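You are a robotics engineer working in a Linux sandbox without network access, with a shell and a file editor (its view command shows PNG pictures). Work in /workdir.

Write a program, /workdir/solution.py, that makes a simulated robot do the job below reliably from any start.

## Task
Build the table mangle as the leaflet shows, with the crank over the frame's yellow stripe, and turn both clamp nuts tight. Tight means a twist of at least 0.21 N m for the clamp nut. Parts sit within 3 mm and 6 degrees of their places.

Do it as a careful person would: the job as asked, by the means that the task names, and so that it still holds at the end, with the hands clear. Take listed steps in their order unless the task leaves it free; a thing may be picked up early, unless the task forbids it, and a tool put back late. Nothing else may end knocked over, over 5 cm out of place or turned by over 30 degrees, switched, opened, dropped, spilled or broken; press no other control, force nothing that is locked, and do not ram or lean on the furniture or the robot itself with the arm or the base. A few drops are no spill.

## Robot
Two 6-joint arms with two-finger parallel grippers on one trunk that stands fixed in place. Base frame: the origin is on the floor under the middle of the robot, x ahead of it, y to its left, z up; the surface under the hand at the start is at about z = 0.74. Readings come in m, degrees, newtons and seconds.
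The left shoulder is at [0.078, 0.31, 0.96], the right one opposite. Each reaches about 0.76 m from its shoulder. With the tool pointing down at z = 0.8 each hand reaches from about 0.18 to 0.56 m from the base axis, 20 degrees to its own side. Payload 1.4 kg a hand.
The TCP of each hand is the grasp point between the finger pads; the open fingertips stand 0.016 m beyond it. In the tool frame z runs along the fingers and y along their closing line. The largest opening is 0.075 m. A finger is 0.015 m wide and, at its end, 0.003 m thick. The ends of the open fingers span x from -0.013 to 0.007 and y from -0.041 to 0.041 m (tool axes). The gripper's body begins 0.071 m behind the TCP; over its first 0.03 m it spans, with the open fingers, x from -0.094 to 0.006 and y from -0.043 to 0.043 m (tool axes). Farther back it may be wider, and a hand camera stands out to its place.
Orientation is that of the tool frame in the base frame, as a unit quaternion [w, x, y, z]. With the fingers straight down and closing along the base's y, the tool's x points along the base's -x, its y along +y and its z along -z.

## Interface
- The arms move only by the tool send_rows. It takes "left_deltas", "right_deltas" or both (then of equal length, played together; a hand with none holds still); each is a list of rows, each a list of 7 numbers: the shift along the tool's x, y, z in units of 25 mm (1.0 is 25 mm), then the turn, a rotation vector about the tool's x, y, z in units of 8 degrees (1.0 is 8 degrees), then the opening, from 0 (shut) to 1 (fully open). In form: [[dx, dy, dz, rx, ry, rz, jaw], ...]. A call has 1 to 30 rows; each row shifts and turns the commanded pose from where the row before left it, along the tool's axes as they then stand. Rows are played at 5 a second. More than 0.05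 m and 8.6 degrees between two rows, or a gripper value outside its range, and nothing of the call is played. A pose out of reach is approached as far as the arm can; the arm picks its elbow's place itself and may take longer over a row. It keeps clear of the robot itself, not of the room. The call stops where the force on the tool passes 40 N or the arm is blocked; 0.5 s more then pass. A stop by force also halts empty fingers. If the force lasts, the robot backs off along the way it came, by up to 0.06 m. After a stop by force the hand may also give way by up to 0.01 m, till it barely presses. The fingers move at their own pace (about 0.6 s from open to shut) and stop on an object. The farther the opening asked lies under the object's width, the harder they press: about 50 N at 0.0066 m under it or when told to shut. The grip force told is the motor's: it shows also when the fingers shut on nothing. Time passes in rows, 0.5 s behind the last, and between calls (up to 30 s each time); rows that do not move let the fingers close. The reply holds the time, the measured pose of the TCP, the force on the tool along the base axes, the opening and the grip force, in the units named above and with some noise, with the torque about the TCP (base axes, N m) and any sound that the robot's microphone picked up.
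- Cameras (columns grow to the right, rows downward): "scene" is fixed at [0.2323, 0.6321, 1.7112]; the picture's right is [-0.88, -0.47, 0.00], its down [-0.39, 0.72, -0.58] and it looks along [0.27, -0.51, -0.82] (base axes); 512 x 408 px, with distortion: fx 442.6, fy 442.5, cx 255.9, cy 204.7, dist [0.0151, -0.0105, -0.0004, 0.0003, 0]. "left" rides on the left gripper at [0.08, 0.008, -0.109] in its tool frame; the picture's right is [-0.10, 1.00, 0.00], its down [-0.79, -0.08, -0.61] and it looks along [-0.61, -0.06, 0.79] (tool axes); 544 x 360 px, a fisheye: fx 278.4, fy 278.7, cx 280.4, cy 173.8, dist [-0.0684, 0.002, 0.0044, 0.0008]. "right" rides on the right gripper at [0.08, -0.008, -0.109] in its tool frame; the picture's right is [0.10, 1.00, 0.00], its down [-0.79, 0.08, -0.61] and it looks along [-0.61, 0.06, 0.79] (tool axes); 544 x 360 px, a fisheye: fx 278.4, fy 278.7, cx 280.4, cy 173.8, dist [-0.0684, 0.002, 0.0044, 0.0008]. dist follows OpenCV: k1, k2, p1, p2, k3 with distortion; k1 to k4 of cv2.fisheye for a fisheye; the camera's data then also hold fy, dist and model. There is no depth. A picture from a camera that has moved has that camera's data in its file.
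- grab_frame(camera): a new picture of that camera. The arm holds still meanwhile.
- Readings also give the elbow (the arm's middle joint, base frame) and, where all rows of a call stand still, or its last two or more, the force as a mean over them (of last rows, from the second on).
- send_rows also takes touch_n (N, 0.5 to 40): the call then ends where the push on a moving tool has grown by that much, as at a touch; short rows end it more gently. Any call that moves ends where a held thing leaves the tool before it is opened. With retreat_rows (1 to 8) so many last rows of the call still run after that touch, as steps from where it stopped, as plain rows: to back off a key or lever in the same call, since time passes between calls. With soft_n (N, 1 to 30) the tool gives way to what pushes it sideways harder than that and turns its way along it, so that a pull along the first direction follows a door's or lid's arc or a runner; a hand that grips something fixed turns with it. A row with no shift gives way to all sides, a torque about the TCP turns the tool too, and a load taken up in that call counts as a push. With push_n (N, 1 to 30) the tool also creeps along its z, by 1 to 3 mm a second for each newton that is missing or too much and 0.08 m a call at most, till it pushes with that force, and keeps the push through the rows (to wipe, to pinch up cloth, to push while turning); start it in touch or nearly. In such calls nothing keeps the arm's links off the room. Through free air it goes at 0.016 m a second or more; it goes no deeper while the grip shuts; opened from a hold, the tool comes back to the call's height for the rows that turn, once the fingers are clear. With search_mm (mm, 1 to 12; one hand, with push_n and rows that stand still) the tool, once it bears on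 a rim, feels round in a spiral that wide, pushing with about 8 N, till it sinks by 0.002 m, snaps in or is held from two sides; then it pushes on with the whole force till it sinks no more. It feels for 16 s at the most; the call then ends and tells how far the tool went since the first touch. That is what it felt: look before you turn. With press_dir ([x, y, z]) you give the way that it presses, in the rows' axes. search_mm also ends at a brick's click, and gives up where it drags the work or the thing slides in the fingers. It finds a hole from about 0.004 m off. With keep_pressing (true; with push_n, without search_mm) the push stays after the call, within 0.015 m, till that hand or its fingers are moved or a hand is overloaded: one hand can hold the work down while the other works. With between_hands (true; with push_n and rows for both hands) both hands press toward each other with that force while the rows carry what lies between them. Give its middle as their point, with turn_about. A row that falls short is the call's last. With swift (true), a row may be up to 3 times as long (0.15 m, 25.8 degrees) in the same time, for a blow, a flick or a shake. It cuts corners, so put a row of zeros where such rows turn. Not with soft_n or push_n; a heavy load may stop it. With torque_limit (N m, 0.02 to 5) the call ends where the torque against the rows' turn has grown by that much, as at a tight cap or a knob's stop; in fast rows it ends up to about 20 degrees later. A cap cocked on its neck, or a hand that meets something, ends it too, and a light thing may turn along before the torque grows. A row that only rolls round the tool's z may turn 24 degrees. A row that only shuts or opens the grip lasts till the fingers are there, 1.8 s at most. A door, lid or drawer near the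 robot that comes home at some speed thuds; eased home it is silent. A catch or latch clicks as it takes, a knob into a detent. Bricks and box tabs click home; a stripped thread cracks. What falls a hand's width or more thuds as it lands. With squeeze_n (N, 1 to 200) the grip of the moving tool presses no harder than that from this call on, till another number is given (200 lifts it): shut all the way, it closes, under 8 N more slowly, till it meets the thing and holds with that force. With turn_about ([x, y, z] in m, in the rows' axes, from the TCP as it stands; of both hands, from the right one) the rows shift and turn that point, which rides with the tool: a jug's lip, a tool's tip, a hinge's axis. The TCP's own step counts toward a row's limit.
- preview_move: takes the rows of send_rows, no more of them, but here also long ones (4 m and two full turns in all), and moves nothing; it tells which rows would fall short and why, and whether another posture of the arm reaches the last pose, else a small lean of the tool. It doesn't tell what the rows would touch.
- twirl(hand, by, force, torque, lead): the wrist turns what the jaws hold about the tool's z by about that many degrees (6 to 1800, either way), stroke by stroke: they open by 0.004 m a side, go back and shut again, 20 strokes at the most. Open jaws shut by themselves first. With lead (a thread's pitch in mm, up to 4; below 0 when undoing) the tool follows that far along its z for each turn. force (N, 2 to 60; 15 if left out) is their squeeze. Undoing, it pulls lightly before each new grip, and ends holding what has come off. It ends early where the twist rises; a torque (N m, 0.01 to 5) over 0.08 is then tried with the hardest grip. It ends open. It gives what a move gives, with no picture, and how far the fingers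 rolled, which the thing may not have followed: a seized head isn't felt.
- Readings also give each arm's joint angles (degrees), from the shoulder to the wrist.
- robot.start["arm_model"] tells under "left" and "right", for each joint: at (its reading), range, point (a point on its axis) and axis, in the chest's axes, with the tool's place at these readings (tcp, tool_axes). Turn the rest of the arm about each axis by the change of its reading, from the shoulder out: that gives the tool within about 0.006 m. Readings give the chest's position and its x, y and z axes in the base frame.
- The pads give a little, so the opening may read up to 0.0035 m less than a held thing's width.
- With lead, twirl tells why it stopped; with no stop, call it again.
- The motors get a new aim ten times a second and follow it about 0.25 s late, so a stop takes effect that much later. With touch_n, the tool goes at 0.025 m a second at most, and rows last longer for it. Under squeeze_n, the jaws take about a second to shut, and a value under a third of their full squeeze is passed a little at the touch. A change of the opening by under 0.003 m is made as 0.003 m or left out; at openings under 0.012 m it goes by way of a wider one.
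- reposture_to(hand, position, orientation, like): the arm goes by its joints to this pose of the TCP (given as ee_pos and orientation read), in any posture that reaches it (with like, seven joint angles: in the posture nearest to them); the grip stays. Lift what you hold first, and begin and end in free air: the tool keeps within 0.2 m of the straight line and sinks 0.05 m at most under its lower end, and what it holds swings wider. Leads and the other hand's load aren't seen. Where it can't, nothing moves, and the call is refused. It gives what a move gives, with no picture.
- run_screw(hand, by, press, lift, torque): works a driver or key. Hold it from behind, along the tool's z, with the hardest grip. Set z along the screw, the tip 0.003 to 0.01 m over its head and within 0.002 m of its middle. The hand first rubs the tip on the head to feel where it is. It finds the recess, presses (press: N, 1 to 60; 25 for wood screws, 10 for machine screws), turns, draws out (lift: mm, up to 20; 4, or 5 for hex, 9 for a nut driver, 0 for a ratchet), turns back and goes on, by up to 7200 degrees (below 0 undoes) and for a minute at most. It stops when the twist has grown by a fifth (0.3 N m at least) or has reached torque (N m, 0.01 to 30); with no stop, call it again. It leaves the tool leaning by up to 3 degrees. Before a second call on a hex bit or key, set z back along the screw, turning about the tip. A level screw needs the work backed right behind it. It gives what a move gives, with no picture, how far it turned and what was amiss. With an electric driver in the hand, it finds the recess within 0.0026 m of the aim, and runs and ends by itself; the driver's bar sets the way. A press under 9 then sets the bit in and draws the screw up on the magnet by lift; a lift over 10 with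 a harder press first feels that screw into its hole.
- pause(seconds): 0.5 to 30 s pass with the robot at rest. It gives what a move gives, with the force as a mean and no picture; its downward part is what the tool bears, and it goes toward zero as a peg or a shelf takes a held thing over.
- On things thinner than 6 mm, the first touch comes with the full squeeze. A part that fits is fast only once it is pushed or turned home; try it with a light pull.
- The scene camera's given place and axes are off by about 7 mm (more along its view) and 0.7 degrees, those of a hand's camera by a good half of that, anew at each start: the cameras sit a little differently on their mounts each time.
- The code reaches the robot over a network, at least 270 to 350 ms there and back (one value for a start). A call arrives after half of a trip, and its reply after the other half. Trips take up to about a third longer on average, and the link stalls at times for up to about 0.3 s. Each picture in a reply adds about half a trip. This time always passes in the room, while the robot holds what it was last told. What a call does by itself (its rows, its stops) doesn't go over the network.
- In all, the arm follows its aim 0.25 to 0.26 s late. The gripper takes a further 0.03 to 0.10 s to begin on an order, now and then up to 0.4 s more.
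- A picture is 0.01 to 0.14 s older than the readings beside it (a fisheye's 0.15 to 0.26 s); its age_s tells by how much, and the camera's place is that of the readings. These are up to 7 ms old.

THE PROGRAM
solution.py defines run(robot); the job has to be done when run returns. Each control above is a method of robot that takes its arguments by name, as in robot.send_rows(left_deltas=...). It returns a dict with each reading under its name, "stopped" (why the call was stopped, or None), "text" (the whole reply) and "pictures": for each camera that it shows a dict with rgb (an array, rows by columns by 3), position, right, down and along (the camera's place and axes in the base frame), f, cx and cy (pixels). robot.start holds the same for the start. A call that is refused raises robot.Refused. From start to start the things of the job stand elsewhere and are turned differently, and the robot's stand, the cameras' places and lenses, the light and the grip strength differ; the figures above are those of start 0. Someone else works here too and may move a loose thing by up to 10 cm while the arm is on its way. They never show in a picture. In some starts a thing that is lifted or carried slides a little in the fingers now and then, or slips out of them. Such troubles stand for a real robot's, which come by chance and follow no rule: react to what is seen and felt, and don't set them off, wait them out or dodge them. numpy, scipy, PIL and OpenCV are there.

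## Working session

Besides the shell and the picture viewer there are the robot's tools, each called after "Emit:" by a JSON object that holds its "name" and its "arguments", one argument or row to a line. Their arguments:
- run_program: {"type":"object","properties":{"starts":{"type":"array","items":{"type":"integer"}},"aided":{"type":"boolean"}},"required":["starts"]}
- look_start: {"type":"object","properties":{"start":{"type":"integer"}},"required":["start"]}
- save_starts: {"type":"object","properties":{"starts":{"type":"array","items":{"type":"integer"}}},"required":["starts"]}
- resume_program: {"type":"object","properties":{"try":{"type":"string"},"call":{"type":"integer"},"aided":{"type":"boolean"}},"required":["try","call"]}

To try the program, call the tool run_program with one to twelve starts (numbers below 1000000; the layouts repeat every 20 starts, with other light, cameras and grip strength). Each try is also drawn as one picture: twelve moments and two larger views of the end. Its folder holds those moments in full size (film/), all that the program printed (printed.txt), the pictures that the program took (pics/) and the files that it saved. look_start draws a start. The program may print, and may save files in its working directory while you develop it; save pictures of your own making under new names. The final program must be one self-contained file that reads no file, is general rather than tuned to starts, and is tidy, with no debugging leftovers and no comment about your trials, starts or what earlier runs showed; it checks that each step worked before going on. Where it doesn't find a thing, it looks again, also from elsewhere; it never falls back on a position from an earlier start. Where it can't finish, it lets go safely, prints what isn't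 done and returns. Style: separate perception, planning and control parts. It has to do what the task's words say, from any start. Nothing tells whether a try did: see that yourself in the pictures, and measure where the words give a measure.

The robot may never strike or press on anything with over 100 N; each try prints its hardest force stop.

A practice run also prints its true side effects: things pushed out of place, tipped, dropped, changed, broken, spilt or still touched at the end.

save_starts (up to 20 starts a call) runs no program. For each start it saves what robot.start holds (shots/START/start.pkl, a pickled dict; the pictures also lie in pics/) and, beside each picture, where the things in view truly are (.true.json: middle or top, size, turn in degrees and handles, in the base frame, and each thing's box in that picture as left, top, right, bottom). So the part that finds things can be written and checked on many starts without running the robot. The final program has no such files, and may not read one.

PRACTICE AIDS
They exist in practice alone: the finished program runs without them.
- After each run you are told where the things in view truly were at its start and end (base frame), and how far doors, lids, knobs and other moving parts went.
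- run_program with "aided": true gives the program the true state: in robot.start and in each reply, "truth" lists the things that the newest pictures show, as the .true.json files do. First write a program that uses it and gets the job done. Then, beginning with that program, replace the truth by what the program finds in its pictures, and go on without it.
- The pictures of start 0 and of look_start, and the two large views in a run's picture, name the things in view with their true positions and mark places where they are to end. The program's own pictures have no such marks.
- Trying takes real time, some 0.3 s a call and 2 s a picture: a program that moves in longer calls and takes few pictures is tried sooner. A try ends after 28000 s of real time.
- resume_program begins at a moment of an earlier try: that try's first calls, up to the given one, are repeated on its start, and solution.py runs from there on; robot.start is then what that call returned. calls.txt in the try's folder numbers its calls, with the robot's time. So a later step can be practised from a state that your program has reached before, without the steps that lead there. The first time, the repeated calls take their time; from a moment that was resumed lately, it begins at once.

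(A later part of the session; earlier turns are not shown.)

```bash
cd /workdir && cat src/d_shapes.py src/e_vision.py
```

```text
BOTH = (1, -1)
QUARTERS = tuple(itertools.product(BOTH, BOTH))


@functools.lru_cache(64)
def hand_shape(side, opening):
    """The gripper with its camera, in the tool's frame, at an opening in millimetres."""
    cuts = [(14.3, (5.7, -5.8), (0.3, 3.2)), (-7.4, (3.3, -22), (0.2, 8.5)),
            (-50, (6.2, -68), (4.6, 22.9)), (-70, (6.2, -94), (4.6, 25))]
    half, mirror, solids = opening / 2, SIDES[side], []
    for sign in BOTH:
        rings = [[(x, sign * (half + y), z) for x in xs for y in ys] for z, xs, ys in cuts]
        solids += [Solid(a + b, paint) for a, b, paint in zip(rings, rings[1:], ("finger", "finger", "bulk"))]
    camera = np.array(list(itertools.product((-11, 11), (-11, 11), (-20, 4)))) @ ry(-37.5).T
    solids += [box((-20, 6.2), (mirror * (half - 34.8), mirror * (half + 5)), (-72, -65.1), "finger"),
               box((-90, 0), (-47, 47), (-98, -71), "bulk"),
               rod(2, (-200, -98), 33, "bulk", (-44, 0), sides=8)]
    strut = box((-20, 80), (3 * mirror, 13 * mirror), (-120, -110), "bulk")
    return Shape(solids), Shape([Solid(camera + (80, 8 * mirror, -109), "bulk"), strut])


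UPPER_ARM_SHAPE = Shape([box((-20, 60), (-40, 40), (0, 300), "bulk")], spacing=8)
FOREARM_SHAPE = Shape([box((-20, 300), (-38, 38), (240, 360), "bulk")], spacing=8)
TRUNK_SHAPE = Shape([box((-100, 166), (-500, 500), (600, 860), "bulk"),
                     *(box((0, 118), (side * 242, side * 358), (860, 1010), "bulk") for side in BOTH)], spacing=8)
UNSEEN = Shape([box((380, 800), (-700, 700), (740, 932), "bulk")], spacing=20)


def frame_shape():
    """The origin is on the table under the middle of the frame, and x points to the stripe."""
    solids = [box((-133.2, 133.2), (-72.4, 72.4), (2, 11.6), "green"),
              box((118.6, 132.9), (-68.6, 68.6), (11.6, 11.8), "yellow")]
    for end in BOTH:
        cheek = (end * 103.5, end * 116.5)
        solids += [box(cheek, (-29.2, 29.2), (11.6, 66.6), "green"),
                   rod(2, (167.2, 191), 2.5, "steel", (end * 110, end * 22), sides=12),
                   box((-98.5, 98.5), (end * 27.8, end * 30.3), (11.6, 16.2), "green"),
                   box((end * 96, end * 98.5), (-27.8, 27.8), (11.6, 16.2), "green")]
        for side in BOTH:
            post = [(13.3, 66.6), (29.2, 66.6), (29.2, 167.2), (15.5, 167.2), (13.3, 162.3)]
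            wing = [(29.2, 46.5), (77, 76.1), (77, 80.7), (29.2, 80.7)]
            solids += [plate(cheek, [(side * y, z) for y, z in outline], "green") for outline in (post, wing)]
            solids.append(rod(2, (80.7, 92.5), 2.5, "steel", (end * 110, side * 56.5), sides=12))
    return Shape(solids)


def roller_shape(paint, *extras):
    solids = [rod(0, (-93.6, 93.6), 20.1, paint, sides=24), *extras]
    for end in BOTH:
        solids += [rod(0, (end * 93.6, end * 102.2), (14.5, 12.6), "steel"),
                   rod(0, (end * 102.2, end * 119.8), 11.7, "brass")]
    return Shape(solids)


def block_shape():
    """The flanges lie on either side in y."""
    body = [(x * end, y, z) for end in BOTH for y in (-7.8, 7.8) for x, z in ((11.7, 0), (12.5, 1.8), (12.5, 17))]
    solids = [Solid(body, "white"), rod(2, (17, 25.3, 27), (3.3, 3.3, 2), "white", sides=12)]
    flange = [(13.1, 3.6), (13.1, 17), (7.8, 17), (7.8, 7), (9.6, 3.6)]
    return Shape(solids + [plate((-17.2, 17.2), [(side * y, z) for y, z in flange], "white") for side in BOTH])


class Kind:
    """A sort of thing and how it is handled. The fingers close along its y.

    spin: the axis about which its turn doesn't matter; reversible: it may go in end for end;
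    seats: where it belongs in the frame (mm); entry: the height from which it is lowered there;
    ends: how far from its middle it has to fit; width, tip: its width between the fingers and the
    height of their tips; styles: the tool's tilts and shifts along x, the best first.
    """

    def __init__(self, name, shape, spin=None, reversible=True, seats=(), seat_turn=0, entry=0, ends=0,
                 width=0, tip=0, styles=((15, 0), (30, 0), (0, 0), (45, 0)), squeeze=30, weight=0.0, level=0.0):
        self.name, self.shape, self.spin, self.reversible = name, shape, spin, reversible
        self.seats = [pose(rz(seat_turn), np.array(seat) * MM) for seat in seats]
        self.entry, self.ends, self.width, self.tip = entry * MM, ends * MM, width * MM, tip * MM
        self.styles, self.squeeze, self.weight = styles, squeeze, weight
        self.level = level * MM
        self.small = shape.radius < 0.04


LONG_STYLES = ((0, 3), (10, 0), (20, 0), (8, 18), (30, 0), (45, 0), (45, -20))
FRAME = Kind("frame", frame_shape(), reversible=False)
PAN = Kind("drip pan",
           Shape([Solid([(a * x, b * y, z) for a, b in QUARTERS for x, y, z in ((92, 24.3, 0), (94, 26.3, 19.6))], "tin"),
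                  box((-94.2, 94.2), (-26.5, 26.5), (19.7, 20), "zinc")]),
           seats=[(0, 0, 11.6)], entry=20, ends=94, width=52, tip=8,
           styles=((0, 3), (8, 18), (15, 30), (30, 0), (45, 0), (45, -30)), squeeze=20, weight=1.0)
CRANK_ROLLER = Kind("crank roller",
                    roller_shape("cream", rod(0, (119.8, 132.7), 4.3, "steel", sides=12),
                                 box((132.7, 139), (-7, 7), (-55, 5), "steel"),
                                 rod(0, (139, 182.5), 8.8, "handle", (0, -50.4), sides=12)),
                    spin=0, reversible=False, seats=[(0, 0, 78.6)], entry=179, ends=110, width=40, tip=-12,
                    styles=LONG_STYLES, squeeze=50, weight=3.0, level=20)
PRESSURE_ROLLER = Kind("pressure roller", roller_shape("grey"), spin=0, seats=[(0, 0, 118.6)], entry=179,
                       ends=110, width=40, tip=-12, styles=LONG_STYLES, squeeze=50, weight=3.0, level=20)
BLOCK = Kind("bearing block", block_shape(), seats=[(110, 0, 130.6), (-110, 0, 130.6)], seat_turn=90,
             entry=167.2, ends=15, width=26, tip=9)
SPRING = Kind("rubber spring", Shape([rod(2, (0, 17), 9, "red"), hole(4.5, 17)]), spin=2,
              seats=[(110, 0, 147.6), (-110, 0, 147.6)], entry=167.2, width=18, tip=6, squeeze=8)
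BOARD = Kind("feed board",
             Shape([box((-122, 122), (-22, 22), (0, 8.6), "pine"), *(hole(3.2, 8.6, (end * 110, 0)) for end in BOTH)]),
             seats=[(0, 56.5, 80.7), (0, -56.5, 80.7)], entry=93, ends=110, width=44, tip=2,
             styles=((20, 0), (10, 0), (30, 0), (30, -20), (45, 0), (0, 0), (45, -30)), squeeze=45, weight=0.5)
BAR = Kind("top bar",
           Shape([box((-125, 125), (-30, 30), (0, 7), "green"), box((-60, 60), (-6.8, 6.8), (7, 27.5), "green"),
                  *(hole(3.1, 7, (end * 110, end * 22)) for end in BOTH)]),
           seats=[(0, 0, 167.2)], entry=192, ends=110, width=14, tip=11,
           styles=LONG_STYLES, squeeze=50, weight=2.0)
NUT = Kind("clamp nut",
           Shape([rod(2, (0, 15), 14.2, "black", sides=24), rod(2, (14.9, 15.1), 4.8, "brass"), hole(2.9, 15.1)]),
           spin=2, seats=[(110, 22, 174.2), (-110, -22, 174.2)], entry=192, width=28.5, tip=3.5)
ROLLER_REST = Kind("roller rest",
                   Shape([box((-82, 82), (-63, 63), (0, 6), "brown"),
                          *(box((a * 60, a * 76), (b * y, b * (y + 6)), (6, 28), "brown")
                            for a, b in QUARTERS for y in (8, 56))]))
RACK = Kind("ribbed board",
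            Shape([box((-90, 90), (-115, 115), (0, 6), "brown"),
                   *(box((end * 66, end * 74), (-115, 115), (6, 14), "brown") for end in BOTH)]))
STEPS = (PAN, CRANK_ROLLER, PRESSURE_ROLLER, BLOCK, SPRING, BOARD, BAR, NUT)


# ======================================================================================
# Perception: pictures, and fitting shapes to their edges
# ======================================================================================

TONE_AXES = np.array([[0.22, 0.22, 0.22], [1.3, -1.3, 0.0], [0.5, 0.5, -1.0]], "f4")


def tones(rgb):
    """Log brightness and two log colour ratios, so that shade hardly counts."""
    return np.log(np.asarray(rgb, "f4") + 14) @ TONE_AXES.T


PAINT_TONES = tones(list(PAINTS.values()))


class Picture:
    """A picture, its lens, and the pose T of its camera as far as that is known."""

    def __init__(self, data):
        self.rgb = np.asarray(data["rgb"], "f4")
        self.focus = np.array([data["f"], data.get("fy", data["f"])])
        self.centre = np.array([data["cx"], data["cy"]])
        self.dist = np.asarray(data.get("dist", np.zeros(5)), float)
        self.fisheye = data.get("model") == "fisheye"
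        axes = np.c_[data["right"], data["down"], data["along"]]
        self.T = pose(Rotation.from_matrix(axes).as_matrix(), data["position"])
        self.size = np.array(self.rgb.shape[1::-1])
        self.tone = tones(cv2.GaussianBlur(self.rgb, (0, 0), 0.7))
        self.own = []
        self.slope_maps = {}

    def project(self, X):
        """Pixels of points given in the camera's frame."""
        k = self.dist
        if self.fisheye:
            r = np.maximum(np.hypot(X[..., 0], X[..., 1]), 1e-9)
            t = np.minimum(np.arctan2(r, X[..., 2]), 1.6)
            s = t * t
            flat = X[..., :2] * (t * (1 + s * (k[0] + s * (k[1] + s * (k[2] + s * k[3])))) / r)[..., None]
        else:
            flat = X[..., :2] / np.maximum(X[..., 2:], 1e-3)
            x, y = flat[..., 0], flat[..., 1]
            s = np.minimum(x * x + y * y, 1.5)
            lean = np.stack([2 * k[2] * x * y + k[3] * (s + 2 * x * x),
                             k[2] * (s + 2 * y * y) + 2 * k[3] * x * y], -1)
            flat = flat * (1 + s * (k[0] + s * (k[1] + s * k[4])))[..., None] + lean
        return flat * self.focus + self.centre

    def rays(self, pixels):
        """Unit rays through pixels, in the camera's frame."""
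        flat = (np.asarray(pixels, float) - self.centre) / self.focus
        guess = flat
        for _ in range(4):
            if self.fisheye:
                t = np.linalg.norm(guess, axis=-1, keepdims=True)
                ray = np.concatenate([guess * np.sinc(t / np.pi), np.cos(t)], -1)
            else:
                ray = unit(np.concatenate([guess, np.ones_like(guess[..., :1])], -1))
            guess = guess + flat - (self.project(ray) - self.centre) / self.focus
        return ray

    def inside(self, pixels, margin=3):
        within = np.all((pixels > margin) & (pixels < self.size - 1 - margin), -1)
        if self.fisheye:
            within &= np.linalg.norm(pixels - self.centre, axis=-1) < 0.96 * self.focus[0] - margin
        return within

    def slopes(self, blur):
        """Slopes of tone along the rows and the columns, scaled so that blur doesn't lessen them."""
        if blur not in self.slope_maps:
            soft = cv2.GaussianBlur(self.tone, (0, 0), blur)
            self.slope_maps[blur] = [cv2.Sobel(soft, -1, dx, 1 - dx) * blur / 10 for dx in (1, 0)]
        return self.slope_maps[blur]

    @staticmethod
    def sample(image, pixels):
        return cv2.remap(image, pixels.astype("f4"), None, cv2.INTER_LINEAR,
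                         borderMode=cv2.BORDER_REPLICATE)


def cast(things, rays):
    """Inverse depth, paint and normal that rays meet among things (shape, pose in the camera)."""
    nearness = np.zeros(len(rays))
    paint, normal = np.full(len(rays), PAINT["table"]), np.zeros((len(rays), 3))
    for shape, T in things:
        middle = apply(T, shape.middle)
        reach = np.sqrt(max(middle @ middle - shape.radius ** 2, 0))
        near = np.flatnonzero(rays @ middle > (reach if reach else -1))
        if len(near):
            w, p, n = shape.cast(inv(T)[:3, 3], rays[near] @ T[:3, :3])
            closer = w > nearness[near]
            at = near[closer]
            nearness[at], paint[at], normal[at] = w[closer], p[closer], n[closer] @ T[:3, :3].T
    return nearness, paint, normal


class Outline:
    """The points on a shape's edges that a picture should show, and what lies on either side."""

    def __init__(self, picture, shape, T, others, every=3.0):
        X = apply(T, shape.points)
        facing = [np.sum((n @ T[:3, :3].T) * X, 1) < 0 for n in (shape.left, shape.right)]
        shows = np.where(shape.rounded, facing[0] ^ facing[1], facing[0] | facing[1])
        index = np.flatnonzero(shows & shape.sharp)
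        pixels = picture.project(X[index])
        step = picture.project(X[index] + shape.steps[index] @ T[:3, :3].T) - pixels
        length = np.linalg.norm(step, axis=1)
        run = np.floor(np.cumsum(np.minimum(length, every)) / every)
        keep = (np.diff(run, prepend=-1) > 0) & picture.inside(pixels)
        index, pixels = index[keep], pixels[keep]
        across = unit(step[keep])[:, ::-1] * [1, -1]
        depth = np.linalg.norm(X[index], axis=1)
        rays = np.vstack([unit(X[index]), picture.rays(np.vstack([pixels - across, pixels + across]))])
        near, paint, normal = (np.split(a, 3) for a in cast([(shape, T), *others], rays))
        same = paint[1] == paint[2]
        flush = same & (np.sum(normal[1] * normal[2], 1) > 0.9)
        dark = (paint[1] >= PAINT["finger"]) & (paint[2] >= PAINT["finger"])
        keep = (near[0] * (depth - 0.6 * MM) < 1) & ~flush & ~dark
        for other in (o for o in others if any(o is own for own in picture.own)):
            for side in (-4, 4):
                keep &= cast([other], picture.rays(pixels + side * across))[0] * depth < 1
        self.points, self.pixels = shape.points[index[keep]], pixels[keep]
        self.across, self.crease = across[keep], same[keep]
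        self.outward = np.clip((near[1] - near[2]) * depth * 40, -1, 1)[keep]
        self.paints = np.c_[paint[1], paint[2]][keep]
        self.change = PAINT_TONES[self.paints[:, 1]] - PAINT_TONES[self.paints[:, 0]]
        self.weight = np.where(self.crease, 0.3, 1.0)

    def __len__(self):
        return len(self.points)

    def strength(self, slope):
        """How much (0 to 1) slopes of tone, an array per point, look like the expected edges."""
        size = np.linalg.norm(self.change, axis=1)
        agreed = np.maximum(np.einsum("nkc,nc->nk", slope, unit(self.change)), 0)
        plain = np.linalg.norm(slope, axis=2)
        trust = np.clip(size / 0.25, 0, 0.85)[:, None]
        value = trust * agreed + (1 - trust) * plain
        return value ** 2 / (value ** 2 + (0.015 + 0.05 * np.minimum(size, 0.8))[:, None] ** 2), value

    def measure(self, picture, reach):
        """Offsets (px) and strengths of the likely edges across each point."""
        offsets = np.arange(-reach - 1, reach + 1.01, 0.5)
        line = self.pixels[:, None] + offsets[:, None] * self.across[:, None]
        side = self.across[:, None, ::-1] * [1, -1]
        colour = sum(picture.sample(picture.rgb, line + k * side) for k in (-1.2, 0, 1.2)) / 3
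        slope = gaussian_filter1d(colour, 1.3, axis=1, order=1, mode="nearest") * 2
        level = gaussian_filter1d(colour, 5.0, axis=1, mode="nearest") + 14
        strength, value = self.strength((slope / level) @ TONE_AXES.T)
        before, here, after = value[:, :-2], value[:, 1:-1], value[:, 2:]
        peak = (here > before) & (here >= after) & picture.inside(line[:, 1:-1], 1)
        fine = 0.25 * (before - after) / np.minimum(before - 2 * here + after, -1e-9)
        rank = np.argsort(-np.where(peak, here, -1), axis=1)[:, :5]
        self.offsets = np.take_along_axis(offsets[1:-1] + np.clip(fine, -0.25, 0.25), rank, 1)
        self.found = np.take_along_axis(strength[:, 1:-1] * peak, rank, 1)

    def match(self, picture, T, slack):
        """Misses (px) and weights of the best edge at each point, with the shape at T."""
        moved = np.sum((picture.project(apply(T, self.points)) - self.pixels) * self.across, 1)
        miss = self.offsets - moved[:, None]
        fit = self.found / (1 + (miss / slack) ** 2) ** 2
        best = fit.argmax(1)[:, None]
        return np.take_along_axis(miss, best, 1)[:, 0], np.take_along_axis(fit, best, 1)[:, 0]

    def flow(self, picture, T):
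        """How each point's pixel moves with a small motion of the shape: n x 2 x 6."""
        X = apply(T, self.points)
        by_shift = np.stack([picture.project(X + 1e-5 * axis) - picture.project(X)
                             for axis in T[:3, :3].T], -1) / 1e-5
        return np.concatenate([by_shift, np.cross(self.points[:, None], by_shift)], -1)

    def rate(self, picture, T, motions, blur):
        """How well the picture bears out each of many small motions of the shape."""
        turned = Rotation.from_rotvec(motions[:, 3:]).as_matrix()
        shifted = Rotation.from_rotvec(motions[:, 3:] / 2).apply(motions[:, :3])
        X = apply(T, np.tensordot(self.points, turned, (1, 2)) + shifted).astype("f4")
        pixels = picture.project(X)
        slope = sum(picture.sample(image, pixels) * self.across[:, k, None, None].astype("f4")
                    for k, image in enumerate(picture.slopes(blur)))
        strength = np.where(picture.inside(pixels), self.strength(slope)[0], 0.15)
        return self.weight @ strength / self.weight.sum()


def rough_fit(picture, shape, T, cov, others):
    """Searches the poses that the covariance allows, from coarse to fine."""
    root = np.linalg.cholesky(cov + 1e-12 * np.eye(6))
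    random = np.random.default_rng(0)
    outline = Outline(picture, shape, T, others, every=max(2.5, min(12, 12 * shape.radius / T[2, 3])))
    if len(outline) < 8:
        return np.zeros(6)
    flow = outline.flow(picture, T) @ root
    sizes, axes = np.linalg.eigh(np.einsum("nai,naj->ij", flow, flow) / len(flow))
    sizes = np.sqrt(np.maximum(sizes, 1e-9))
    best, width = np.zeros((1, 6)), 1.3 * sizes
    while width.max() > 1.5:
        blur = next((b for b in (1.2, 2.5) if np.prod(np.maximum(2 * width / b, 1)) < 1500), 5.0)
        count = int(np.clip(6 * np.prod(np.maximum(2 * width / blur, 1)), 100, 2000))
        tries = best[random.integers(len(best), size=count)]
        tries = np.vstack([best, tries + random.normal(size=(count, 6)) * width / sizes * (width > 0.7)])
        rating = outline.rate(picture, T, tries @ (root @ axes).T, blur) - 0.004 * np.sum(tries ** 2, 1)
        best = tries[np.argsort(-rating)[:6]]
        width = np.minimum(width, min(width.max() / 2, 1.2 * blur))
    return root @ axes @ best[0]


class Fit:
    """A shape fitted to a picture: its pose T in the camera, the share `score` of its edges that
    are borne out, and the curvature and slope of their likelihood over small motions."""

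    def __init__(self, picture, shape, T, cov, others):
        stiffness = np.linalg.inv(cov + 1e-12 * np.eye(6))
        self.motion = rough_fit(picture, shape, T, cov, others)
        self.score = self.count = 0
        for reach, slack in ((6, 2.5), (4, 1.4), (3, 0.9)):
            self.T = T @ screw(self.motion)
            outline = Outline(picture, shape, self.T, others, every=2.5)
            if len(outline) < 10:
                self.score = 0
                return
            outline.measure(picture, reach)
            J = np.einsum("na,nai->ni", outline.across, outline.flow(picture, self.T))
            for _ in range(4):
                miss, weight = outline.match(picture, self.T, slack)
                self.score = weight @ outline.weight / outline.weight.sum()
                self.weigh(np.c_[J, outline.outward], miss, weight * outline.weight / 0.6 ** 2)
                self.motion += np.linalg.solve(self.curvature + stiffness, self.slope - stiffness @ self.motion)
                before, self.T = self.T, T @ screw(self.motion)
        self.T, self.outline, self.count = before, outline, outline.weight.sum()
        self.surprise = np.sqrt(self.motion @ stiffness @ self.motion)

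    def weigh(self, J, miss, weight):
        """Sums up the edges; the whole outline may look a little swollen or shrunk."""
        H, g = J.T @ (J * weight[:, None]), J.T @ (weight * miss)
        share = H[:6, 6] / (H[6, 6] + 1 / 0.2 ** 2)
        self.curvature, self.slope = H[:6, :6] - np.outer(share, H[6, :6]), g[:6] - share * g[6]
```

```bash
cd /workdir && cat src/f_belief.py src/g1_ground.py src/g2_sight.py src/i_control.py
```

```text
# ======================================================================================
# Perception: one Kalman filter over the arms' errors and the poses of all things
# ======================================================================================

class Belief:
    """The joint covariance of its members, each of which has six unknowns."""

    SIZE = 6 * 28

    def __init__(self):
        self.cov = np.zeros((self.SIZE, self.SIZE))
        self.members = []

    def enrol(self, member, cov):
        at = slice(6 * len(self.members), 6 * len(self.members) + 6)
        self.members.append(member)
        self.cov[at, at] = cov
        return at

    def rewrite(self, at, J, noise):
        """The unknowns `at` become J times all unknowns, plus noise."""
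        rows = J @ self.cov
        self.cov[at], self.cov[:, at] = rows, rows.T
        self.cov[at, at] = rows @ J.T + noise

    def learn(self, camera, thing, fit):
        """Takes in a fit of the thing in a picture of that camera."""
        damp = np.linalg.inv(np.eye(6) + fit.curvature @ spread(0.15, 0.07))
        H, g, total = damp @ fit.curvature, damp @ fit.slope, np.zeros(self.SIZE)
        for _ in range(3):
            T, J = thing.seen_from(camera)
            gain = self.cov @ J.T @ np.linalg.inv(np.eye(6) + H @ J @ self.cov @ J.T)
            step = gain @ (g - H @ (unscrew(inv(fit.T) @ T) - J @ total)) - total
            total += step
            for member in self.members:
                member.nudge(step[member.at])
        self.cov -= gain @ H @ J @ self.cov
        self.cov = (self.cov + self.cov.T) / 2


class Joints:
    """An arm's joint readings q, and the offsets by which the true angles differ from them."""

    def __init__(self, belief, side):
        self.side, self.q, self.offsets = side, JOINT_REST.copy(), np.zeros(6)
        self.at = belief.enrol(self, np.diag(np.radians([1.2, 0.8, 0.9, 4, 2, 3]) ** 2))
        self.stand = Body(belief, None, np.eye(4), np.zeros((6, 6)))
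        # Over the middle of the work the readings are right in place, though not in turn.
        middle = pose(DOWN, (0.4, 0.3 * SIDES[side], 0.95))
        J, A = np.zeros((6, Belief.SIZE)), adjoint(pose(None, middle[:3, 3]))
        J[:3, self.at] = -joint_twists(side, inverse(side, middle), middle[:3, 3])[:3]
        belief.rewrite(self.stand.at, J, A @ spread(np.array([5, 3, 3]), np.array([0.3, 0.8, 0.1])) @ A.T)

    def nudge(self, x):
        self.offsets += np.degrees(x)

    def pose(self, q=None):
        return self.stand.T @ forward(self.side, (self.q if q is None else q) + self.offsets)

    def sway(self):
        J = self.stand.sway()
        J[:, self.at] = adjoint(self.stand.T) @ joint_twists(self.side, self.q + self.offsets)
        return J


class Body:
    """Something with an uncertain pose T on its parent (None for the robot's base)."""

    def __init__(self, belief, parent, T, cov):
        self.belief, self.parent, self.T = belief, parent, T
        self.at = belief.enrol(self, cov)

    def nudge(self, x):
        self.T = self.T @ screw(x)

    def pose(self):
        return self.parent.pose() @ self.T if self.parent else self.T

    def sway(self):
        """How the body moves in the base frame with each unknown."""
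        J = self.parent.sway() if self.parent else np.zeros((6, Belief.SIZE))
        J[:, self.at] = adjoint(self.pose())
        return J

    def seen_from(self, other):
        """The pose in the other's frame, and how it moves (in own axes) with each unknown."""
        T = self.pose()
        return inv(other.pose()) @ T, adjoint(inv(T)) @ (self.sway() - other.sway())

    def doubt(self, other):
        J = self.seen_from(other)[1]
        return J @ self.belief.cov @ J.T

    def put(self, parent, T, cov):
        """Forgets what was known: the body is at about T on this parent."""
        self.parent, self.T = parent, T
        self.belief.rewrite(self.at, np.zeros((6, Belief.SIZE)), cov)

    def hand_over(self, parent, noise, keep=np.eye(6)):
        """The body stays where it is but rides on a new parent; `keep` picks what is still known."""
        self.T, J = self.seen_from(parent)
        self.parent = parent
        self.belief.rewrite(self.at, keep @ J, noise)

    def loosen(self, noise):
        self.belief.cov[self.at, self.at] += noise


class Rig:
    """Where one hand and its camera truly are, given the arm's readings."""

    PLAY = spread(1.0, 0.2)

    def __init__(self, belief, side, reading):
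        self.side = side
        self.joints = Joints(belief, side)
        self.hand = Body(belief, self.joints, np.eye(4), self.PLAY)
        self.mount = inv(self.tool_reading(reading)) @ Picture(reading["pictures"][side]).T
        self.camera = Body(belief, self.hand, self.mount, spread(np.array([2.5, 2.5, 4.5]), 0.3))
        self.read(reading)

    def tool_reading(self, reading):
        w, *xyz = reading[self.side + "_orientation"]
        return pose(Rotation.from_quat([*xyz, w]).as_matrix(), reading[self.side + "_ee_pos"])

    def read(self, reading):
        self.opening = reading[self.side + "_finger_gap"]
        self.follow(self.tool_reading(reading))

    def follow(self, T):
        """Takes the tool's pose as read. The play of the links changes as the arm moves."""
        distance, angle = gap(forward(self.side, self.joints.q), T)
        q = inverse(self.side, T)
        self.joints.q = self.joints.q if q is None else q
        if distance > 0.5 * MM or angle > 0.3:
            keep = math.exp(-(distance + 2 * MM * angle + 3 * MM) / 0.2)
            J = np.zeros((6, Belief.SIZE))
            J[:, self.hand.at] = keep * np.eye(6)
            self.hand.T = screw(keep * unscrew(self.hand.T))
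            self.hand.belief.rewrite(self.hand.at, J, (1 - keep ** 2) * self.PLAY)

    def tool_at(self, q):
        return self.joints.pose(q) @ self.hand.T

    def joints_for(self, T):
        """The readings at which the tool truly is at T, or None."""
        q = inverse(self.side, inv(self.joints.stand.T) @ T @ inv(self.hand.T))
        return None if q is None else q - self.joints.offsets

    @property
    def shape(self):
        return hand_shape(self.side, round(self.opening / MM * 2) / 2)[0]


class Thing(Body):
    """A thing of the job. It rides on the base, on a hand, or on the frame once it is fitted."""

    def __init__(self, belief, kind, T, cov):
        super().__init__(belief, None, T, cov)
        self.kind, self.seat, self.lost = kind, None, False

    @property
    def body(self):
        return self.kind.shape, self.pose()


def lying(kind, T, millimetres, degrees):
    """The covariance of a thing's pose where it lies on something level."""
    tilt = 0.3 * degrees if kind is BAR else 0.02 if kind is FRAME else 0.3
    cov = spread(np.array([millimetres, millimetres, 0.1 if kind is FRAME else 0.4 if kind.small else 1.5]),
                 np.array([tilt, tilt, degrees]))
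    if kind is CRANK_ROLLER:
        cov[3:, 3:] += np.outer(T[:3, 0], T[:3, 0]) * np.radians(degrees) ** 2
    return in_own_axes(kind, T[:3, :3].T, cov)


def in_own_axes(kind, R, cov):
    """Turns a covariance by R, and leaves out a turn that doesn't show."""
    A = adjoint(pose(R))
    if kind.spin is not None and kind is not CRANK_ROLLER:
        A[3 + kind.spin] = 0
    return A @ cov @ A.T


# ======================================================================================
# Perception: a map of the table, and finding things on it
# ======================================================================================

class Ground:
    """Maps, in cells on the plane of the table, of where the table is and where tall things stand."""

    CELL, CORNER, CELLS = 0.004, np.array([0.1, -0.9]), (225, 450)

    def __init__(self, table, tall):
        self.table = table
        self.tall_distance = self.distances(~tall)

    @classmethod
    def distances(cls, free):
        return cv2.distanceTransform(free.astype("u1"), cv2.DIST_L2, 5) * cls.CELL

    @classmethod
    def lookup(cls, image, points):
        cells = np.clip(((points[..., :2] - cls.CORNER) / cls.CELL).astype(int), 0, np.array(cls.CELLS) - 1)
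        return image[cells[..., 0], cells[..., 1]]

    @classmethod
    def footprint(cls, bodies):
        taken = np.zeros(cls.CELLS, "u1")
        for shape, T in bodies:
            for solid in shape.solids:
                cells = (apply(T, solid.points)[:, :2] - cls.CORNER) / cls.CELL
                cv2.fillConvexPoly(taken, cv2.convexHull(cells[:, ::-1].astype("i4")), 1)
        return taken > 0

    def spare(self, bodies):
        """How far each cell is from the bodies and from the end of the bare table."""
        return self.distances(self.table & ~self.footprint(bodies))

    def from_tall(self, points):
        return self.lookup(self.tall_distance, points[points[:, 2] < TABLE + 0.3]).min(initial=1.0)


# ======================================================================================
# Perception: keeping track of the things
# ======================================================================================

class Sight:
    """Takes pictures and keeps the belief about the arms and the things up to date."""

    def __init__(self, robot, belief, rigs):
        self.robot, self.belief, self.rigs = robot, belief, rigs
        self.things, self.frame = [], None
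        self.ground = Ground(np.ones(Ground.CELLS, bool), np.zeros(Ground.CELLS, bool))

    def add(self, kind, T, cov):
        self.things.append(Thing(self.belief, kind, T, cov))
        return self.things[-1]

    def look(self, rig, fingers=False):
        picture = Picture(self.robot.grab_frame(camera=rig.side)["pictures"][rig.side])
        picture.rig, picture.reading = rig, picture.T @ inv(rig.mount)
        picture.hands = {each: (each.shape, each.joints.q) for each in self.rigs}
        return self.place(picture, fingers)

    def place(self, picture, fingers=False):
        """Works out where a hand's picture was taken from, by the frame where that is in view."""
        rig, hand = picture.rig, picture.hands[picture.rig][0]
        rig.follow(picture.reading)
        if fingers:
            fit = Fit(picture, hand, inv(rig.camera.T), rig.hand.doubt(rig.camera), [])
            if fit.score > 0.45:
                self.belief.learn(rig.camera, rig.hand, fit)
        picture.own = [(hand, inv(rig.camera.T))]
        if self.frame:
            self.spot(picture, self.frame, lying(FRAME, self.frame.T, 8, 4), least=60)
        picture.T = rig.camera.pose()
        return picture

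    def others(self, picture, thing):
        """What else the picture shows, with poses in its camera."""
        C = inv(picture.rig.camera.pose())
        hands = [(shape, C @ rig.tool_at(q)) for rig, (shape, q) in picture.hands.items() if rig is not picture.rig]
        return picture.own + hands + [(other.kind.shape, C @ other.pose())
                                      for other in self.things if other is not thing and not other.lost]

    def spot(self, picture, thing, wider=None, least=12):
        """Fits a thing where it is believed to be, else with the wider covariance; learns from it."""
        camera, others = picture.rig.camera, self.others(picture, thing)
        fits = []
        for extra in (np.zeros((6, 6)), wider)[:1 if wider is None else 2]:
            fit = Fit(picture, thing.kind.shape, thing.seen_from(camera)[0], thing.doubt(camera) + extra, others)
            if fit.count >= least and fit.score > 0.35 and fit.surprise < 5.5:
                fits.append((fit.score - 0.06 * extra.any() - 0.02 * fit.surprise, fit, extra))
                if fit.score > 0.55 and fit.surprise < 3.5:
                    break
        if fits:
            _, fit, extra = max(fits, key=lambda entry: entry[0])
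            thing.loosen(extra)
            self.belief.learn(camera, thing, fit)
        return bool(fits)


# ======================================================================================
# Control: soft joints with friction, driven through rows
# ======================================================================================

STIFFNESS = np.array([75, 75, 75, 9.5, 9.5, 9.5])
DEAD_BAND = np.array([0.35, 0.55, 0.55, 0.4, 0.4, 0.4])
DITHER = DEAD_BAND * [1, 1, -1, 1, -1, 1]
FULL_OPENING = 0.075


class Setback(Exception):
    """Something didn't go as planned; the step is tried again from what is known now."""


class Arm(Rig):
    """An arm with the joint angles that it was last ordered to, and what it holds."""

    def __init__(self, belief, side, reading):
        super().__init__(belief, side, reading)
        self.order, self.jaw, self.held = self.joints.q.copy(), self.opening, None

    def order_for(self, q, force=(0, 0, 0), bearing=1.0):
        """The order under which the arm stands at q, bears its load and exerts the force."""
        H = forward(self.side, q)
        torque = joint_twists(self.side, q, H[:3, 3])[:3].T @ force
        if self.held:
            middle = (H @ self.held.T)[:3, 3]
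            torque += joint_twists(self.side, q, middle)[2] * self.held.kind.weight * bearing
        return q + np.degrees(torque / STIFFNESS)

    def aim(self, H):
        q = self.joints_for(H)
        if joint_room(q) < 0.5:
            raise Setback("a pose is out of reach")
        return q

    def line(self, H, step, start=None):
        """Joint angles along the straight line to a pose."""
        start = self.hand.pose() if start is None else start
        distance, angle = gap(start, H)
        shares = np.linspace(0, 1, int((distance + 4 * MM * angle) / step) + 2)[1:]
        return [self.aim(blend(start, H, share)) for share in shares]

    def rows(self, orders):
        poses = [forward(self.side, q) for q in (self.order, *orders)]
        steps = [inv(a) @ b for a, b in zip(poses, poses[1:])]
        return [[*map(float, np.r_[T[:3, 3] / 0.025, np.degrees(rotvec(T[:3, :3])) / 8,
                                   np.clip(self.jaw / FULL_OPENING, 0, 1)])] for T in steps]

    def in_steps(self, orders):
        """The orders, with more between those that lie too far apart for one row."""
        fine = []
        for a, b in zip([self.order, *orders], orders):
            distance, angle = gap(forward(self.side, a), forward(self.side, b))
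            fine += list(np.linspace(a, b, int(max(distance / 0.044, angle / 7.8)) + 2)[1:])
        return fine


def paced(side, path):
    """Joint angles, one for each row, that start and end a path gently."""
    fine = np.vstack([np.linspace(a, b, 12, endpoint=False) for a, b in zip(path, path[1:])] + [path[-1]])
    poses = [forward(side, q) for q in fine]
    rows = np.cumsum([0] + [max(*np.divide(gap(a, b), (0.03, 5.5)), 1e-6) for a, b in zip(poses, poses[1:])])
    time = np.linspace(0, 1, int(rows[-1]) + 3)[1:]
    along = rows[-1] * (time - 0.35 * np.sin(2 * np.pi * time) / (2 * np.pi))
    return list(np.array([np.interp(along, rows, angles) for angles in fine.T]).T)


def dithered(orders, size=1.5):
    """A fine tremble keeps the joints from sticking."""
    return [q + DITHER * a * (-1) ** n for n, (q, a) in enumerate(zip(orders, np.ones(len(orders)) * size))]


def fading(q, rows=14, size=2.6):
    return dithered([q] * rows, np.linspace(size, 0.8, rows)) + [q]


class Drive:
    """Sends orders to the arms and keeps their readings."""

    def __init__(self, robot, arms):
        self.robot, self.arms, self.reply = robot, arms, robot.start

    def play(self, orders, **options):
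        """Plays lists of orders of equal length, one for each moving arm. Returns why it stopped."""
        if len(orders) == 1:
            orders = {arm: arm.in_steps(qs) for arm, qs in orders.items()}
        for first in range(0, len(next(iter(orders.values()))), 30):
            batch = {arm: qs[first:first + 30] for arm, qs in orders.items()}
            self.reply = self.robot.send_rows(**{arm.side + "_deltas": arm.rows(qs) for arm, qs in batch.items()},
                                              **options)
            for arm in self.arms:
                arm.read(self.reply)
            stopped = self.reply["stopped"]
            for arm, qs in batch.items():
                arm.order = arm.joints.q.copy() if stopped else qs[-1]
            if stopped:
                return stopped
        return None

    def move(self, arm, qs, settle=False):
        """Moves through free air. Where the arm comes to rest also shows what its order truly is."""
        orders = [arm.order_for(q) for q in qs]
        stopped = self.play({arm: orders + (fading(orders[-1]) if settle else [])})
        if stopped:
            raise Setback(f"the {arm.side} arm was stopped: {stopped}")
        lead = arm.order - arm.order_for(arm.joints.q)
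        arm.order = arm.order - (0.75 * lead if settle else lead - np.clip(lead, -1.5 * DEAD_BAND, 1.5 * DEAD_BAND))

    def follow(self, arm, path, settle=False):
        """Goes along a path, and steadies the arm before a narrow end of it."""
        qs = dithered(path.out, 1.0) + paced(arm.side, path.across)
        if path.spare < 0.012:
            self.move(arm, qs, settle=True)
            qs = []
        self.move(arm, qs + dithered(path.into, 1.0), settle)

    def align(self, arm, H, points, tolerance, tries=5):
        """Brings the tool to H, till these points of it lie within the tolerance of their places."""
        for _ in range(tries):
            miss = (apply(arm.hand.pose(), points) - apply(H, points)) * [1, 1, 0.6]
            if np.linalg.norm(miss, axis=1).max() < tolerance:
                return
            self.move(arm, arm.line(H, 0.008), settle=True)

    def set_jaws(self, openings, **options):
        for arm, opening in openings.items():
            arm.jaw = opening
        self.play({arm: [arm.order] * 3 for arm in openings}, **options)

    def relax(self, *arms):
        """Takes the strain off arms that grip something which stands by itself."""
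        self.play({arm: list(np.linspace(arm.order, arm.order_for(arm.joints.q, bearing=0), 6)[1:]) for arm in arms})
```

```bash
cd /workdir && cat src/h_planning.py
```

```text
# ======================================================================================
# Planning: free room and paths
# ======================================================================================

def separation(a, A, b, B, most):
    """A lower bound of the distance between two shapes at their poses, up to `most`."""
    T = inv(B) @ A
    middle = apply(T, a.middle)
    if np.linalg.norm(middle - np.clip(middle, b.low, b.high)) > a.radius + most:
        return most
    return min(b.distance(apply(T, a.probes), most), a.distance(apply(inv(T), b.probes), most))


def hand_bodies(side, H, opening):
    return [(shape, H) for shape in hand_shape(side, round(opening / MM))]


def arm_bodies(rig, q, opening):
    return hand_bodies(rig.side, rig.tool_at(q), opening) + [(FOREARM_SHAPE, links(rig.side, q)[2])]


class Room:
    """What is in the way: shapes at their poses, the table, and tall things of unknown shape."""

    def __init__(self, ground, obstacles):
        self.ground, self.obstacles = ground, list(obstacles)

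    def plus(self, obstacles):
        return Room(self.ground, self.obstacles + list(obstacles))

    def clearance(self, movers, most, need=-1.0):
        """The least distance from the movers to anything; the search ends below `need`."""
        for shape, T in movers:
            points = apply(T, shape.corners)
            most = min(most, points[:, 2].min() - TABLE + 3 * MM, self.ground.from_tall(points))
            if shape is not FOREARM_SHAPE:
                most = separation(shape, T, TRUNK_SHAPE, np.eye(4), most)
            for other, place in self.obstacles:
                if most < need:
                    return most
                most = separation(shape, T, other, place, max(most, 0)) if most > 0 else min(
                    most, separation(shape, T, other, place, 0))
        return most


FREE = 0.02
Path = collections.namedtuple("Path", "out across into spare")


def way_out(rig, q, clearance):
    """The roomiest straight line from q into free air: its joint angles and least clearance."""
    H, at_first = rig.tool_at(q), clearance(q, FREE + 2 * MM, -1)
    if at_first > FREE + MM:
        return [q], FREE
    behind, inward = unit((H[:3, 0] - H[:3, 2]) * [1, 1, 0]), unit((arm_base(rig.side) - H[:3, 3]) * [1, 1, 0])
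    best, least = (math.inf, None, None), min(at_first - MM, 4 * MM)
    for direction in (UP, -H[:3, 2], behind, behind + UP, 0.3 * inward + UP, inward + UP, UP - 0.3 * inward,
                      0.4 * UP + H[:3, 1], 0.4 * UP - H[:3, 1]):
        qs, spares = [q], [at_first]
        while len(qs) < 26 and spares[-1] >= least:
            qs.append(rig.joints_for(shift(*0.008 * len(qs) * unit(direction)) @ H))
            cost = np.sum(1 / (np.maximum(spares, 0) + 3 * MM) ** 2)
            if joint_room(qs[-1]) < 2 or cost > best[0]:
                break
            spares.append(clearance(qs[-1], FREE + 2 * MM, least))
            if spares[-1] > FREE + MM:
                best = (cost, qs, min(spares))
                break
    return best[1:]


def way_across(rig, start, goal, clearance):
    """Joint angles that join two poses in free air, by way of raised poses where need be."""
    def length(a, b):
        return np.linalg.norm((a - b) * [8, 8, 8, 4, 4, 3]) * MM

    def passable(a, b):
        shares = np.linspace(0, 1, int(length(a, b) / 0.015) + 3)[1:-1]
        return all(clearance(a + share * (b - a), FREE, FREE - 2 * MM) >= FREE - 2 * MM
                   for share in shares[np.argsort(np.arange(len(shares)) % 5, kind="stable")])

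    random, nodes, known = np.random.default_rng(0), [start, goal], {}
    for batch in (0, 16, 30, 60, 100):
        for _ in range(batch):
            share = np.clip(random.uniform(-0.3, 1.3), 0, 1)
            T = forward(rig.side, start + share * (goal - start) + random.normal(size=6) * [5, 0, 0, 0, 4, 8] * batch / 30)
            inward = unit((arm_base(rig.side) - T[:3, 3]) * [1, 1, 0])
            lean = rot(np.cross(UP, inward) * random.uniform(0, 0.4) * random.integers(2))
            place = T[:3, 3] + inward * random.uniform(-0.02, 0.12) + UP * random.uniform(0, 1.08 - min(T[2, 3], 1.04))
            q = inverse(rig.side, pose(lean @ T[:3, :3], place))
            if joint_room(q) > 4 and clearance(q, 1.3 * FREE, 1.2 * FREE) >= 1.2 * FREE:
                nodes.append(q)
        cost = np.array([[length(a, b) ** 1.1 + 0.03 if known.get((i, j), True) else 0
                          for j, b in enumerate(nodes)] for i, a in enumerate(nodes)])
        for _ in range(6 * len(nodes)):
            before = dijkstra(cost, indices=0, return_predecessors=True)[1]
            if before[1] < 0:
                break
            way = [1]
            while way[0] != 0:
                way.insert(0, before[way[0]])
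            for i, j in zip(way, way[1:]):
                if (i, j) not in known:
                    known[i, j] = known[j, i] = passable(nodes[i], nodes[j])
                if not known[i, j]:
                    cost[i, j] = cost[j, i] = 0
                    break
            else:
                return [nodes[i] for i in way]
    return None


def plan_path(rig, room, goal, opening, load=None):
    """A way from where the arm is to the goal, or None. load: a shape and its pose in the hand."""
    def clearance(q, most, need):
        movers = arm_bodies(rig, q, opening)
        return room.clearance(movers + ([(load[0], movers[0][1] @ load[1])] if load else []), most, need)

    (out, _), (into, spare) = way_out(rig, rig.joints.q, clearance), way_out(rig, goal, clearance)
    across = out and into and way_across(rig, out[-1], into[-1], clearance)
    return across and Path(out[1:], across, into[-2::-1], spare)


# ======================================================================================
# Planning: which hand takes a part how, and where it is set down on the way
# ======================================================================================

PLAY_TO_TAKE, PLAY_TO_LEAVE = 16 * MM, 5 * MM
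HOVER = 45 * MM
Transfer = collections.namedtuple("Transfer", "cost rig take leave site")


def upright(kind, T):
    """The pose of a thing with a roller's turn about its axis left out."""
    if kind.spin != 0:
        return T
    across = unit(np.cross(UP, T[:3, 0]))
    return pose(np.c_[T[:3, 0], across, np.cross(T[:3, 0], across)], T[:3, 3])


@functools.cache
def variants(kind):
    """Turns that leave a part the same, each with a cost."""
    flips = range(0, 360, 15) if kind.spin == 2 else (0, 180) if kind.reversible else (0,)
    leans = (0, 12, -12, 25, -25) if kind.spin == 0 else (0,)
    return [(abs(lean) / 15, pose(rz(flip) @ rx(lean))) for flip in flips for lean in leans]


def hold_at(point, tilt, yaw=0.0):
    """The tool's pose with its fingertips at the height of the point and their pads over it."""
    pads = (5.5 * math.cos(math.radians(tilt)) + 7 * math.sin(math.radians(tilt))) * MM
    return pose(tool_axes(yaw, tilt), point + pads * UP) @ shift(MM, 0, -10 * MM)


@functools.cache
def holds(kind):
    """The tool's poses on a part, each with a cost."""
    return [(0.4 * rank, pose(rz(flip)) @ hold_at(np.array([slide * MM, 0, kind.tip]), tilt))
            for rank, (tilt, slide) in enumerate(kind.styles) for flip in ((0,) if kind.reversible else (0, 180))]


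def strain(rig, poses):
    """A cost that grows as the poses come near the limits of the arm."""
    spare = math.inf
    for H in poses:
        spare = min(spare, joint_room(rig.joints_for(H)))
        if spare < 7:
            return math.inf
    return (22 / spare) ** 2


class Site:
    """A pose of a part at which a hand comes down on it, or with it, from a height."""

    def __init__(self, kind, T, room, rise=HOVER, play=PLAY_TO_TAKE, need=3 * MM):
        self.kind, self.T, self.room = kind, T, room
        self.rise, self.play, self.need = rise, play, need
        self.known = {}

    def best(self, rig, hold):
        """The cost and the tool's pose of the best way for this arm with that hold."""
        if (rig, hold) not in self.known:
            self.known[rig, hold] = self.search(rig, holds(self.kind)[hold][1])
        return self.known[rig, hold]

    def search(self, rig, hold):
        best, ways = (math.inf, None), []
        if np.linalg.norm(self.T[:3, 3] - arm_base(rig.side)) > 0.8:
            return best
        for cost, turn in variants(self.kind):
            H = upright(self.kind, self.T) @ turn @ hold
            cost += strain(rig, [shift(z=self.rise) @ H, H])
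            if cost < math.inf:
                ways.append((cost + (rig.joints_for(H)[5] / 120) ** 2, H))
        for cost, H in sorted(ways, key=lambda way: way[0]):
            if cost < best[0]:
                movers = [body for height in np.linspace(0, self.rise, int(self.rise / 0.025) + 2)
                          for body in hand_bodies(rig.side, shift(z=height) @ H, self.kind.width + self.play)]
                movers.append((FOREARM_SHAPE, links(rig.side, rig.joints_for(H))[2]))
                spare = self.room.clearance(movers, self.need + 6 * MM, self.need) - self.need
                cost += 3 * (1 - spare / (6 * MM)) ** 2
                if spare >= 0 and cost < best[0]:
                    best = (cost, H)
        return best

    def rigs(self, rigs):
        return [rig for rig in rigs if any(self.best(rig, k)[1] is not None for k in range(len(holds(self.kind))))]


def seat_site(kind, frame, seat, room):
    rise = kind.entry - seat[2, 3] + 8 * MM
    return Site(kind, frame @ seat, room, rise, PLAY_TO_LEAVE, need=-7 * MM if kind is BOARD else -1.5 * MM)


def direct(rigs, source, target):
    """The best single transfer between two sites, or None."""
    best = None
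    for (k, (cost, _)), rig in itertools.product(enumerate(holds(source.kind)), rigs):
        first, second = sorted((source, target), key=lambda site: -len(site.known))
        if cost + first.best(rig, k)[0] < (best.cost if best else math.inf):
            cost += first.best(rig, k)[0] + second.best(rig, k)[0]
            if cost < (best.cost if best else math.inf):
                best = Transfer(cost, rig, source.best(rig, k)[1], target.best(rig, k)[1], target)
    return best


def free_spots(kind, room, keep_off=()):
    """Poses in which a part could lie on the table, clear of everything."""
    spare = room.ground.spare(room.obstacles + list(keep_off))
    places = np.mgrid[0.2:0.66:0.025, -0.65:0.66:0.025].reshape(2, -1).T
    yaws = (0,) if kind.spin == 2 else range(0, 180 if kind.reversible else 360, 45 if kind.small else 15)
    outline = kind.shape.probes[::max(1, len(kind.shape.probes) // 120)]
    spots = []
    for yaw in yaws:
        for roll in ((78, -78) if kind is CRANK_ROLLER else (0,)):
            points = places[:, None] + (outline @ (rz(yaw) @ rx(roll)).T)[:, :2]
            free = room.ground.lookup(spare, points).min(1) > (0.022 if kind.small else 0.018)
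            spots += [pose(rz(yaw), (*place, TABLE + kind.level)) for place in places[free] if roll >= 0]
    return spots


def ranked(spots, givers, takers, near):
    """Spots in the order in which both sets of arms are likely to reach them with ease."""
    def stretch(T, rigs):
        return min(abs(np.linalg.norm((T[:3, 3] - arm_base(rig.side))[:2]) - 0.34) for rig in rigs)

    random = np.random.default_rng(0)
    return sorted(spots, key=lambda T: stretch(T, givers) ** 2 + stretch(T, takers) ** 2
                  + 0.01 * np.linalg.norm(T[:3, 3] - near) + 0.002 * random.random())


def by_way_of(rigs, source, targets, room, spots, patience=150):
    """The best two transfers by way of one of the spots, or None."""
    givers, takers = source.rigs(rigs), [rig for target in targets for rig in target.rigs(rigs)]
    ways = []
    if givers and takers:
        for T in ranked(spots, givers, takers, source.T[:3, 3])[:patience]:
            spot = Site(source.kind, T, room)
            first = direct(givers, source, spot)
            ways += [[first, last] for last in (first and direct(takers, spot, t) for t in targets) if last]
            if len(ways) >= 8:
                break
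    return min(ways, key=lambda way: way[0].cost + way[1].cost, default=None)


def plan_route(rigs, source, targets, later=None, keep_off=()):
    """Transfers that bring a part to one of the targets, or None.

    With `later`, the room as it will be by then, the last one starts from a spot off `keep_off`."""
    kind, room = source.kind, source.room
    ways = [] if later else [[way] for way in (direct(rigs, source, target) for target in targets) if way]
    best = min(ways, key=lambda way: way[0].cost, default=None)
    if best and best[0].cost < 12:
        return best
    later = later or room
    spots = free_spots(kind, later, keep_off)
    way = by_way_of(rigs, source, targets, later, spots)
    if way and (not best or way[0].cost + way[1].cost + 5 < best[0].cost):
        return way
    if best or not source.rigs(rigs):
        return best
    takers = [rig for target in targets for rig in target.rigs(rigs)]
    for T in ranked(free_spots(kind, room), source.rigs(rigs), takers or rigs, source.T[:3, 3])[:40]:
        first = direct(rigs, source, Site(kind, T, room))
        way = first and by_way_of(rigs, first.site, targets, later, spots, patience=25)
        if way:
            return [first, *way]
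    return None


# ======================================================================================
# Planning: sliding the frame to where both arms reach all of it
# ======================================================================================

Pull = collections.namedtuple("Pull", "grips poses")
FRAME_RIM = FRAME.shape.probes[FRAME.shape.probes[:, 2] < 3 * MM][::3]
CRANK_ROOM = Shape([box((133, 185), (-60, 60), (15, 140), "bulk")], spacing=8)
WING_PLAY = 42 * MM


def slide(start, end):
    distance, angle = gap(start, end)
    return [blend(start, end, share) for share in np.linspace(0, 1, int(distance / 0.02 + angle / 6) + 2)]


def awkwardness(F):
    """How hard the seats are to reach with the frame there; under 4 all are easy."""
    x, y = F[:2, 3]
    return (max(x - 0.41, 0) / 0.022) ** 2 + (y / 0.04) ** 2 + (wrap(heading(F) - 90, 180) / 9) ** 2


def wing_grips(rig, poses, room):
    """For each end of the frame the best grip on a wing that this arm can keep through the poses."""
    grips = {}
    for (end, side), tilt in itertools.product(QUARTERS, (45, 35, 55)):
        G = hold_at(np.array([end * 110, side * 58, 62]) * MM, tilt, -90 * side)
        raised = [shift(z=HOVER) @ F @ G for F in (poses[0], poses[-1])]
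        cost = strain(rig, raised + [F @ G for F in poses]) + abs(tilt - 45) / 20
        if cost < grips.get(end, (math.inf,))[0]:
            beyond = shift(*0.025 * unit((poses[-1] @ G - poses[0] @ G)[:3, 3])) @ poses[-1]
            movers = [body for F in (*poses[::2], beyond) for body in hand_bodies(rig.side, F @ G, WING_PLAY)]
            if room.clearance(movers, 0.011, 0.01) >= 0.01:
                grips[end] = (cost, G)
    return grips


def plan_pulls(rigs, F, room):
    """Pulls, by both hands or by one, that bring the frame to the best free place."""
    spare = room.ground.spare(room.obstacles)
    clear = Ground.distances(~Ground.footprint(room.obstacles))

    def fits(poses, need):
        rims = [apply(T, FRAME_RIM) for T in poses]
        need = min(need, Ground.lookup(spare, rims[0]).min())
        return all(Ground.lookup(spare, rim).min() >= need for rim in rims[1:])

    def rating(T):
        distance, angle = gap(F, T)
        crowded = max(0, 0.03 - Ground.lookup(clear, apply(T, np.vstack([FRAME_RIM, CRANK_ROOM.probes]))).min())
        return awkwardness(T) + 8 * distance + angle / 40 + (crowded / 0.018) ** 2

    def two_handed(poses):
        left, right = (wing_grips(rig, poses, room) for rig in rigs)
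        end = 1 if poses[-1][1, 0] > 0 else -1
        if end in left and -end in right:
            return Pull(dict(zip(rigs, (left[end][1], right[-end][1]))), poses)
        return None

    def pivots(start):
        """One hand on a wing turns the frame about its far foot."""
        for rig, angle in itertools.product(rigs, (45, -45, 25, -25, 12, -12)):
            for end, (_, G) in wing_grips(rig, [start], room).items():
                foot = shift(*-0.145 * unit(G[:2, 3]))
                poses = [start @ foot @ pose(rz(a)) @ inv(foot) for a in np.linspace(0, angle, 8)]
                if strain(rig, [shift(z=HOVER) @ T @ G for T in poses]) < math.inf and fits(poses, 0.012):
                    yield Pull({rig: G}, poses)

    square = 90 + 180 * round((heading(F) - 90) / 180)
    goals = [pose(rz(square + turn), (x, y, TABLE)) for x in np.arange(0.425, 0.6, 0.01)
             for y in np.arange(-0.15, 0.151, 0.015) for turn in (0, 7, -7, 14, -14)]
    goals = sorted((T for T in goals if Ground.lookup(spare, apply(T, FRAME_RIM)).min() >= 0.012), key=rating)
    goals = [T for T in goals[:150] if rating(T) < rating(F) - 1]
    pulls = []
    while goals and len(pulls) < 4:
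        start = pulls[-1].poses[-1] if pulls else F
        open_goals = (T for T in goals if rating(T) < rating(goals[0]) + 3 and fits(slide(start, T), 0.012))
        for goal in itertools.islice(open_goals, 4):
            pull = two_handed(slide(start, goal))
            if pull:
                return pulls + [pull]
        pull = min(pivots(start), default=None,
                   key=lambda pull: np.linalg.norm(apply(pull.poses[-1], FRAME_RIM) - apply(goals[0], FRAME_RIM)))
        if not pull:
            break
        pulls.append(pull)
    return pulls
```

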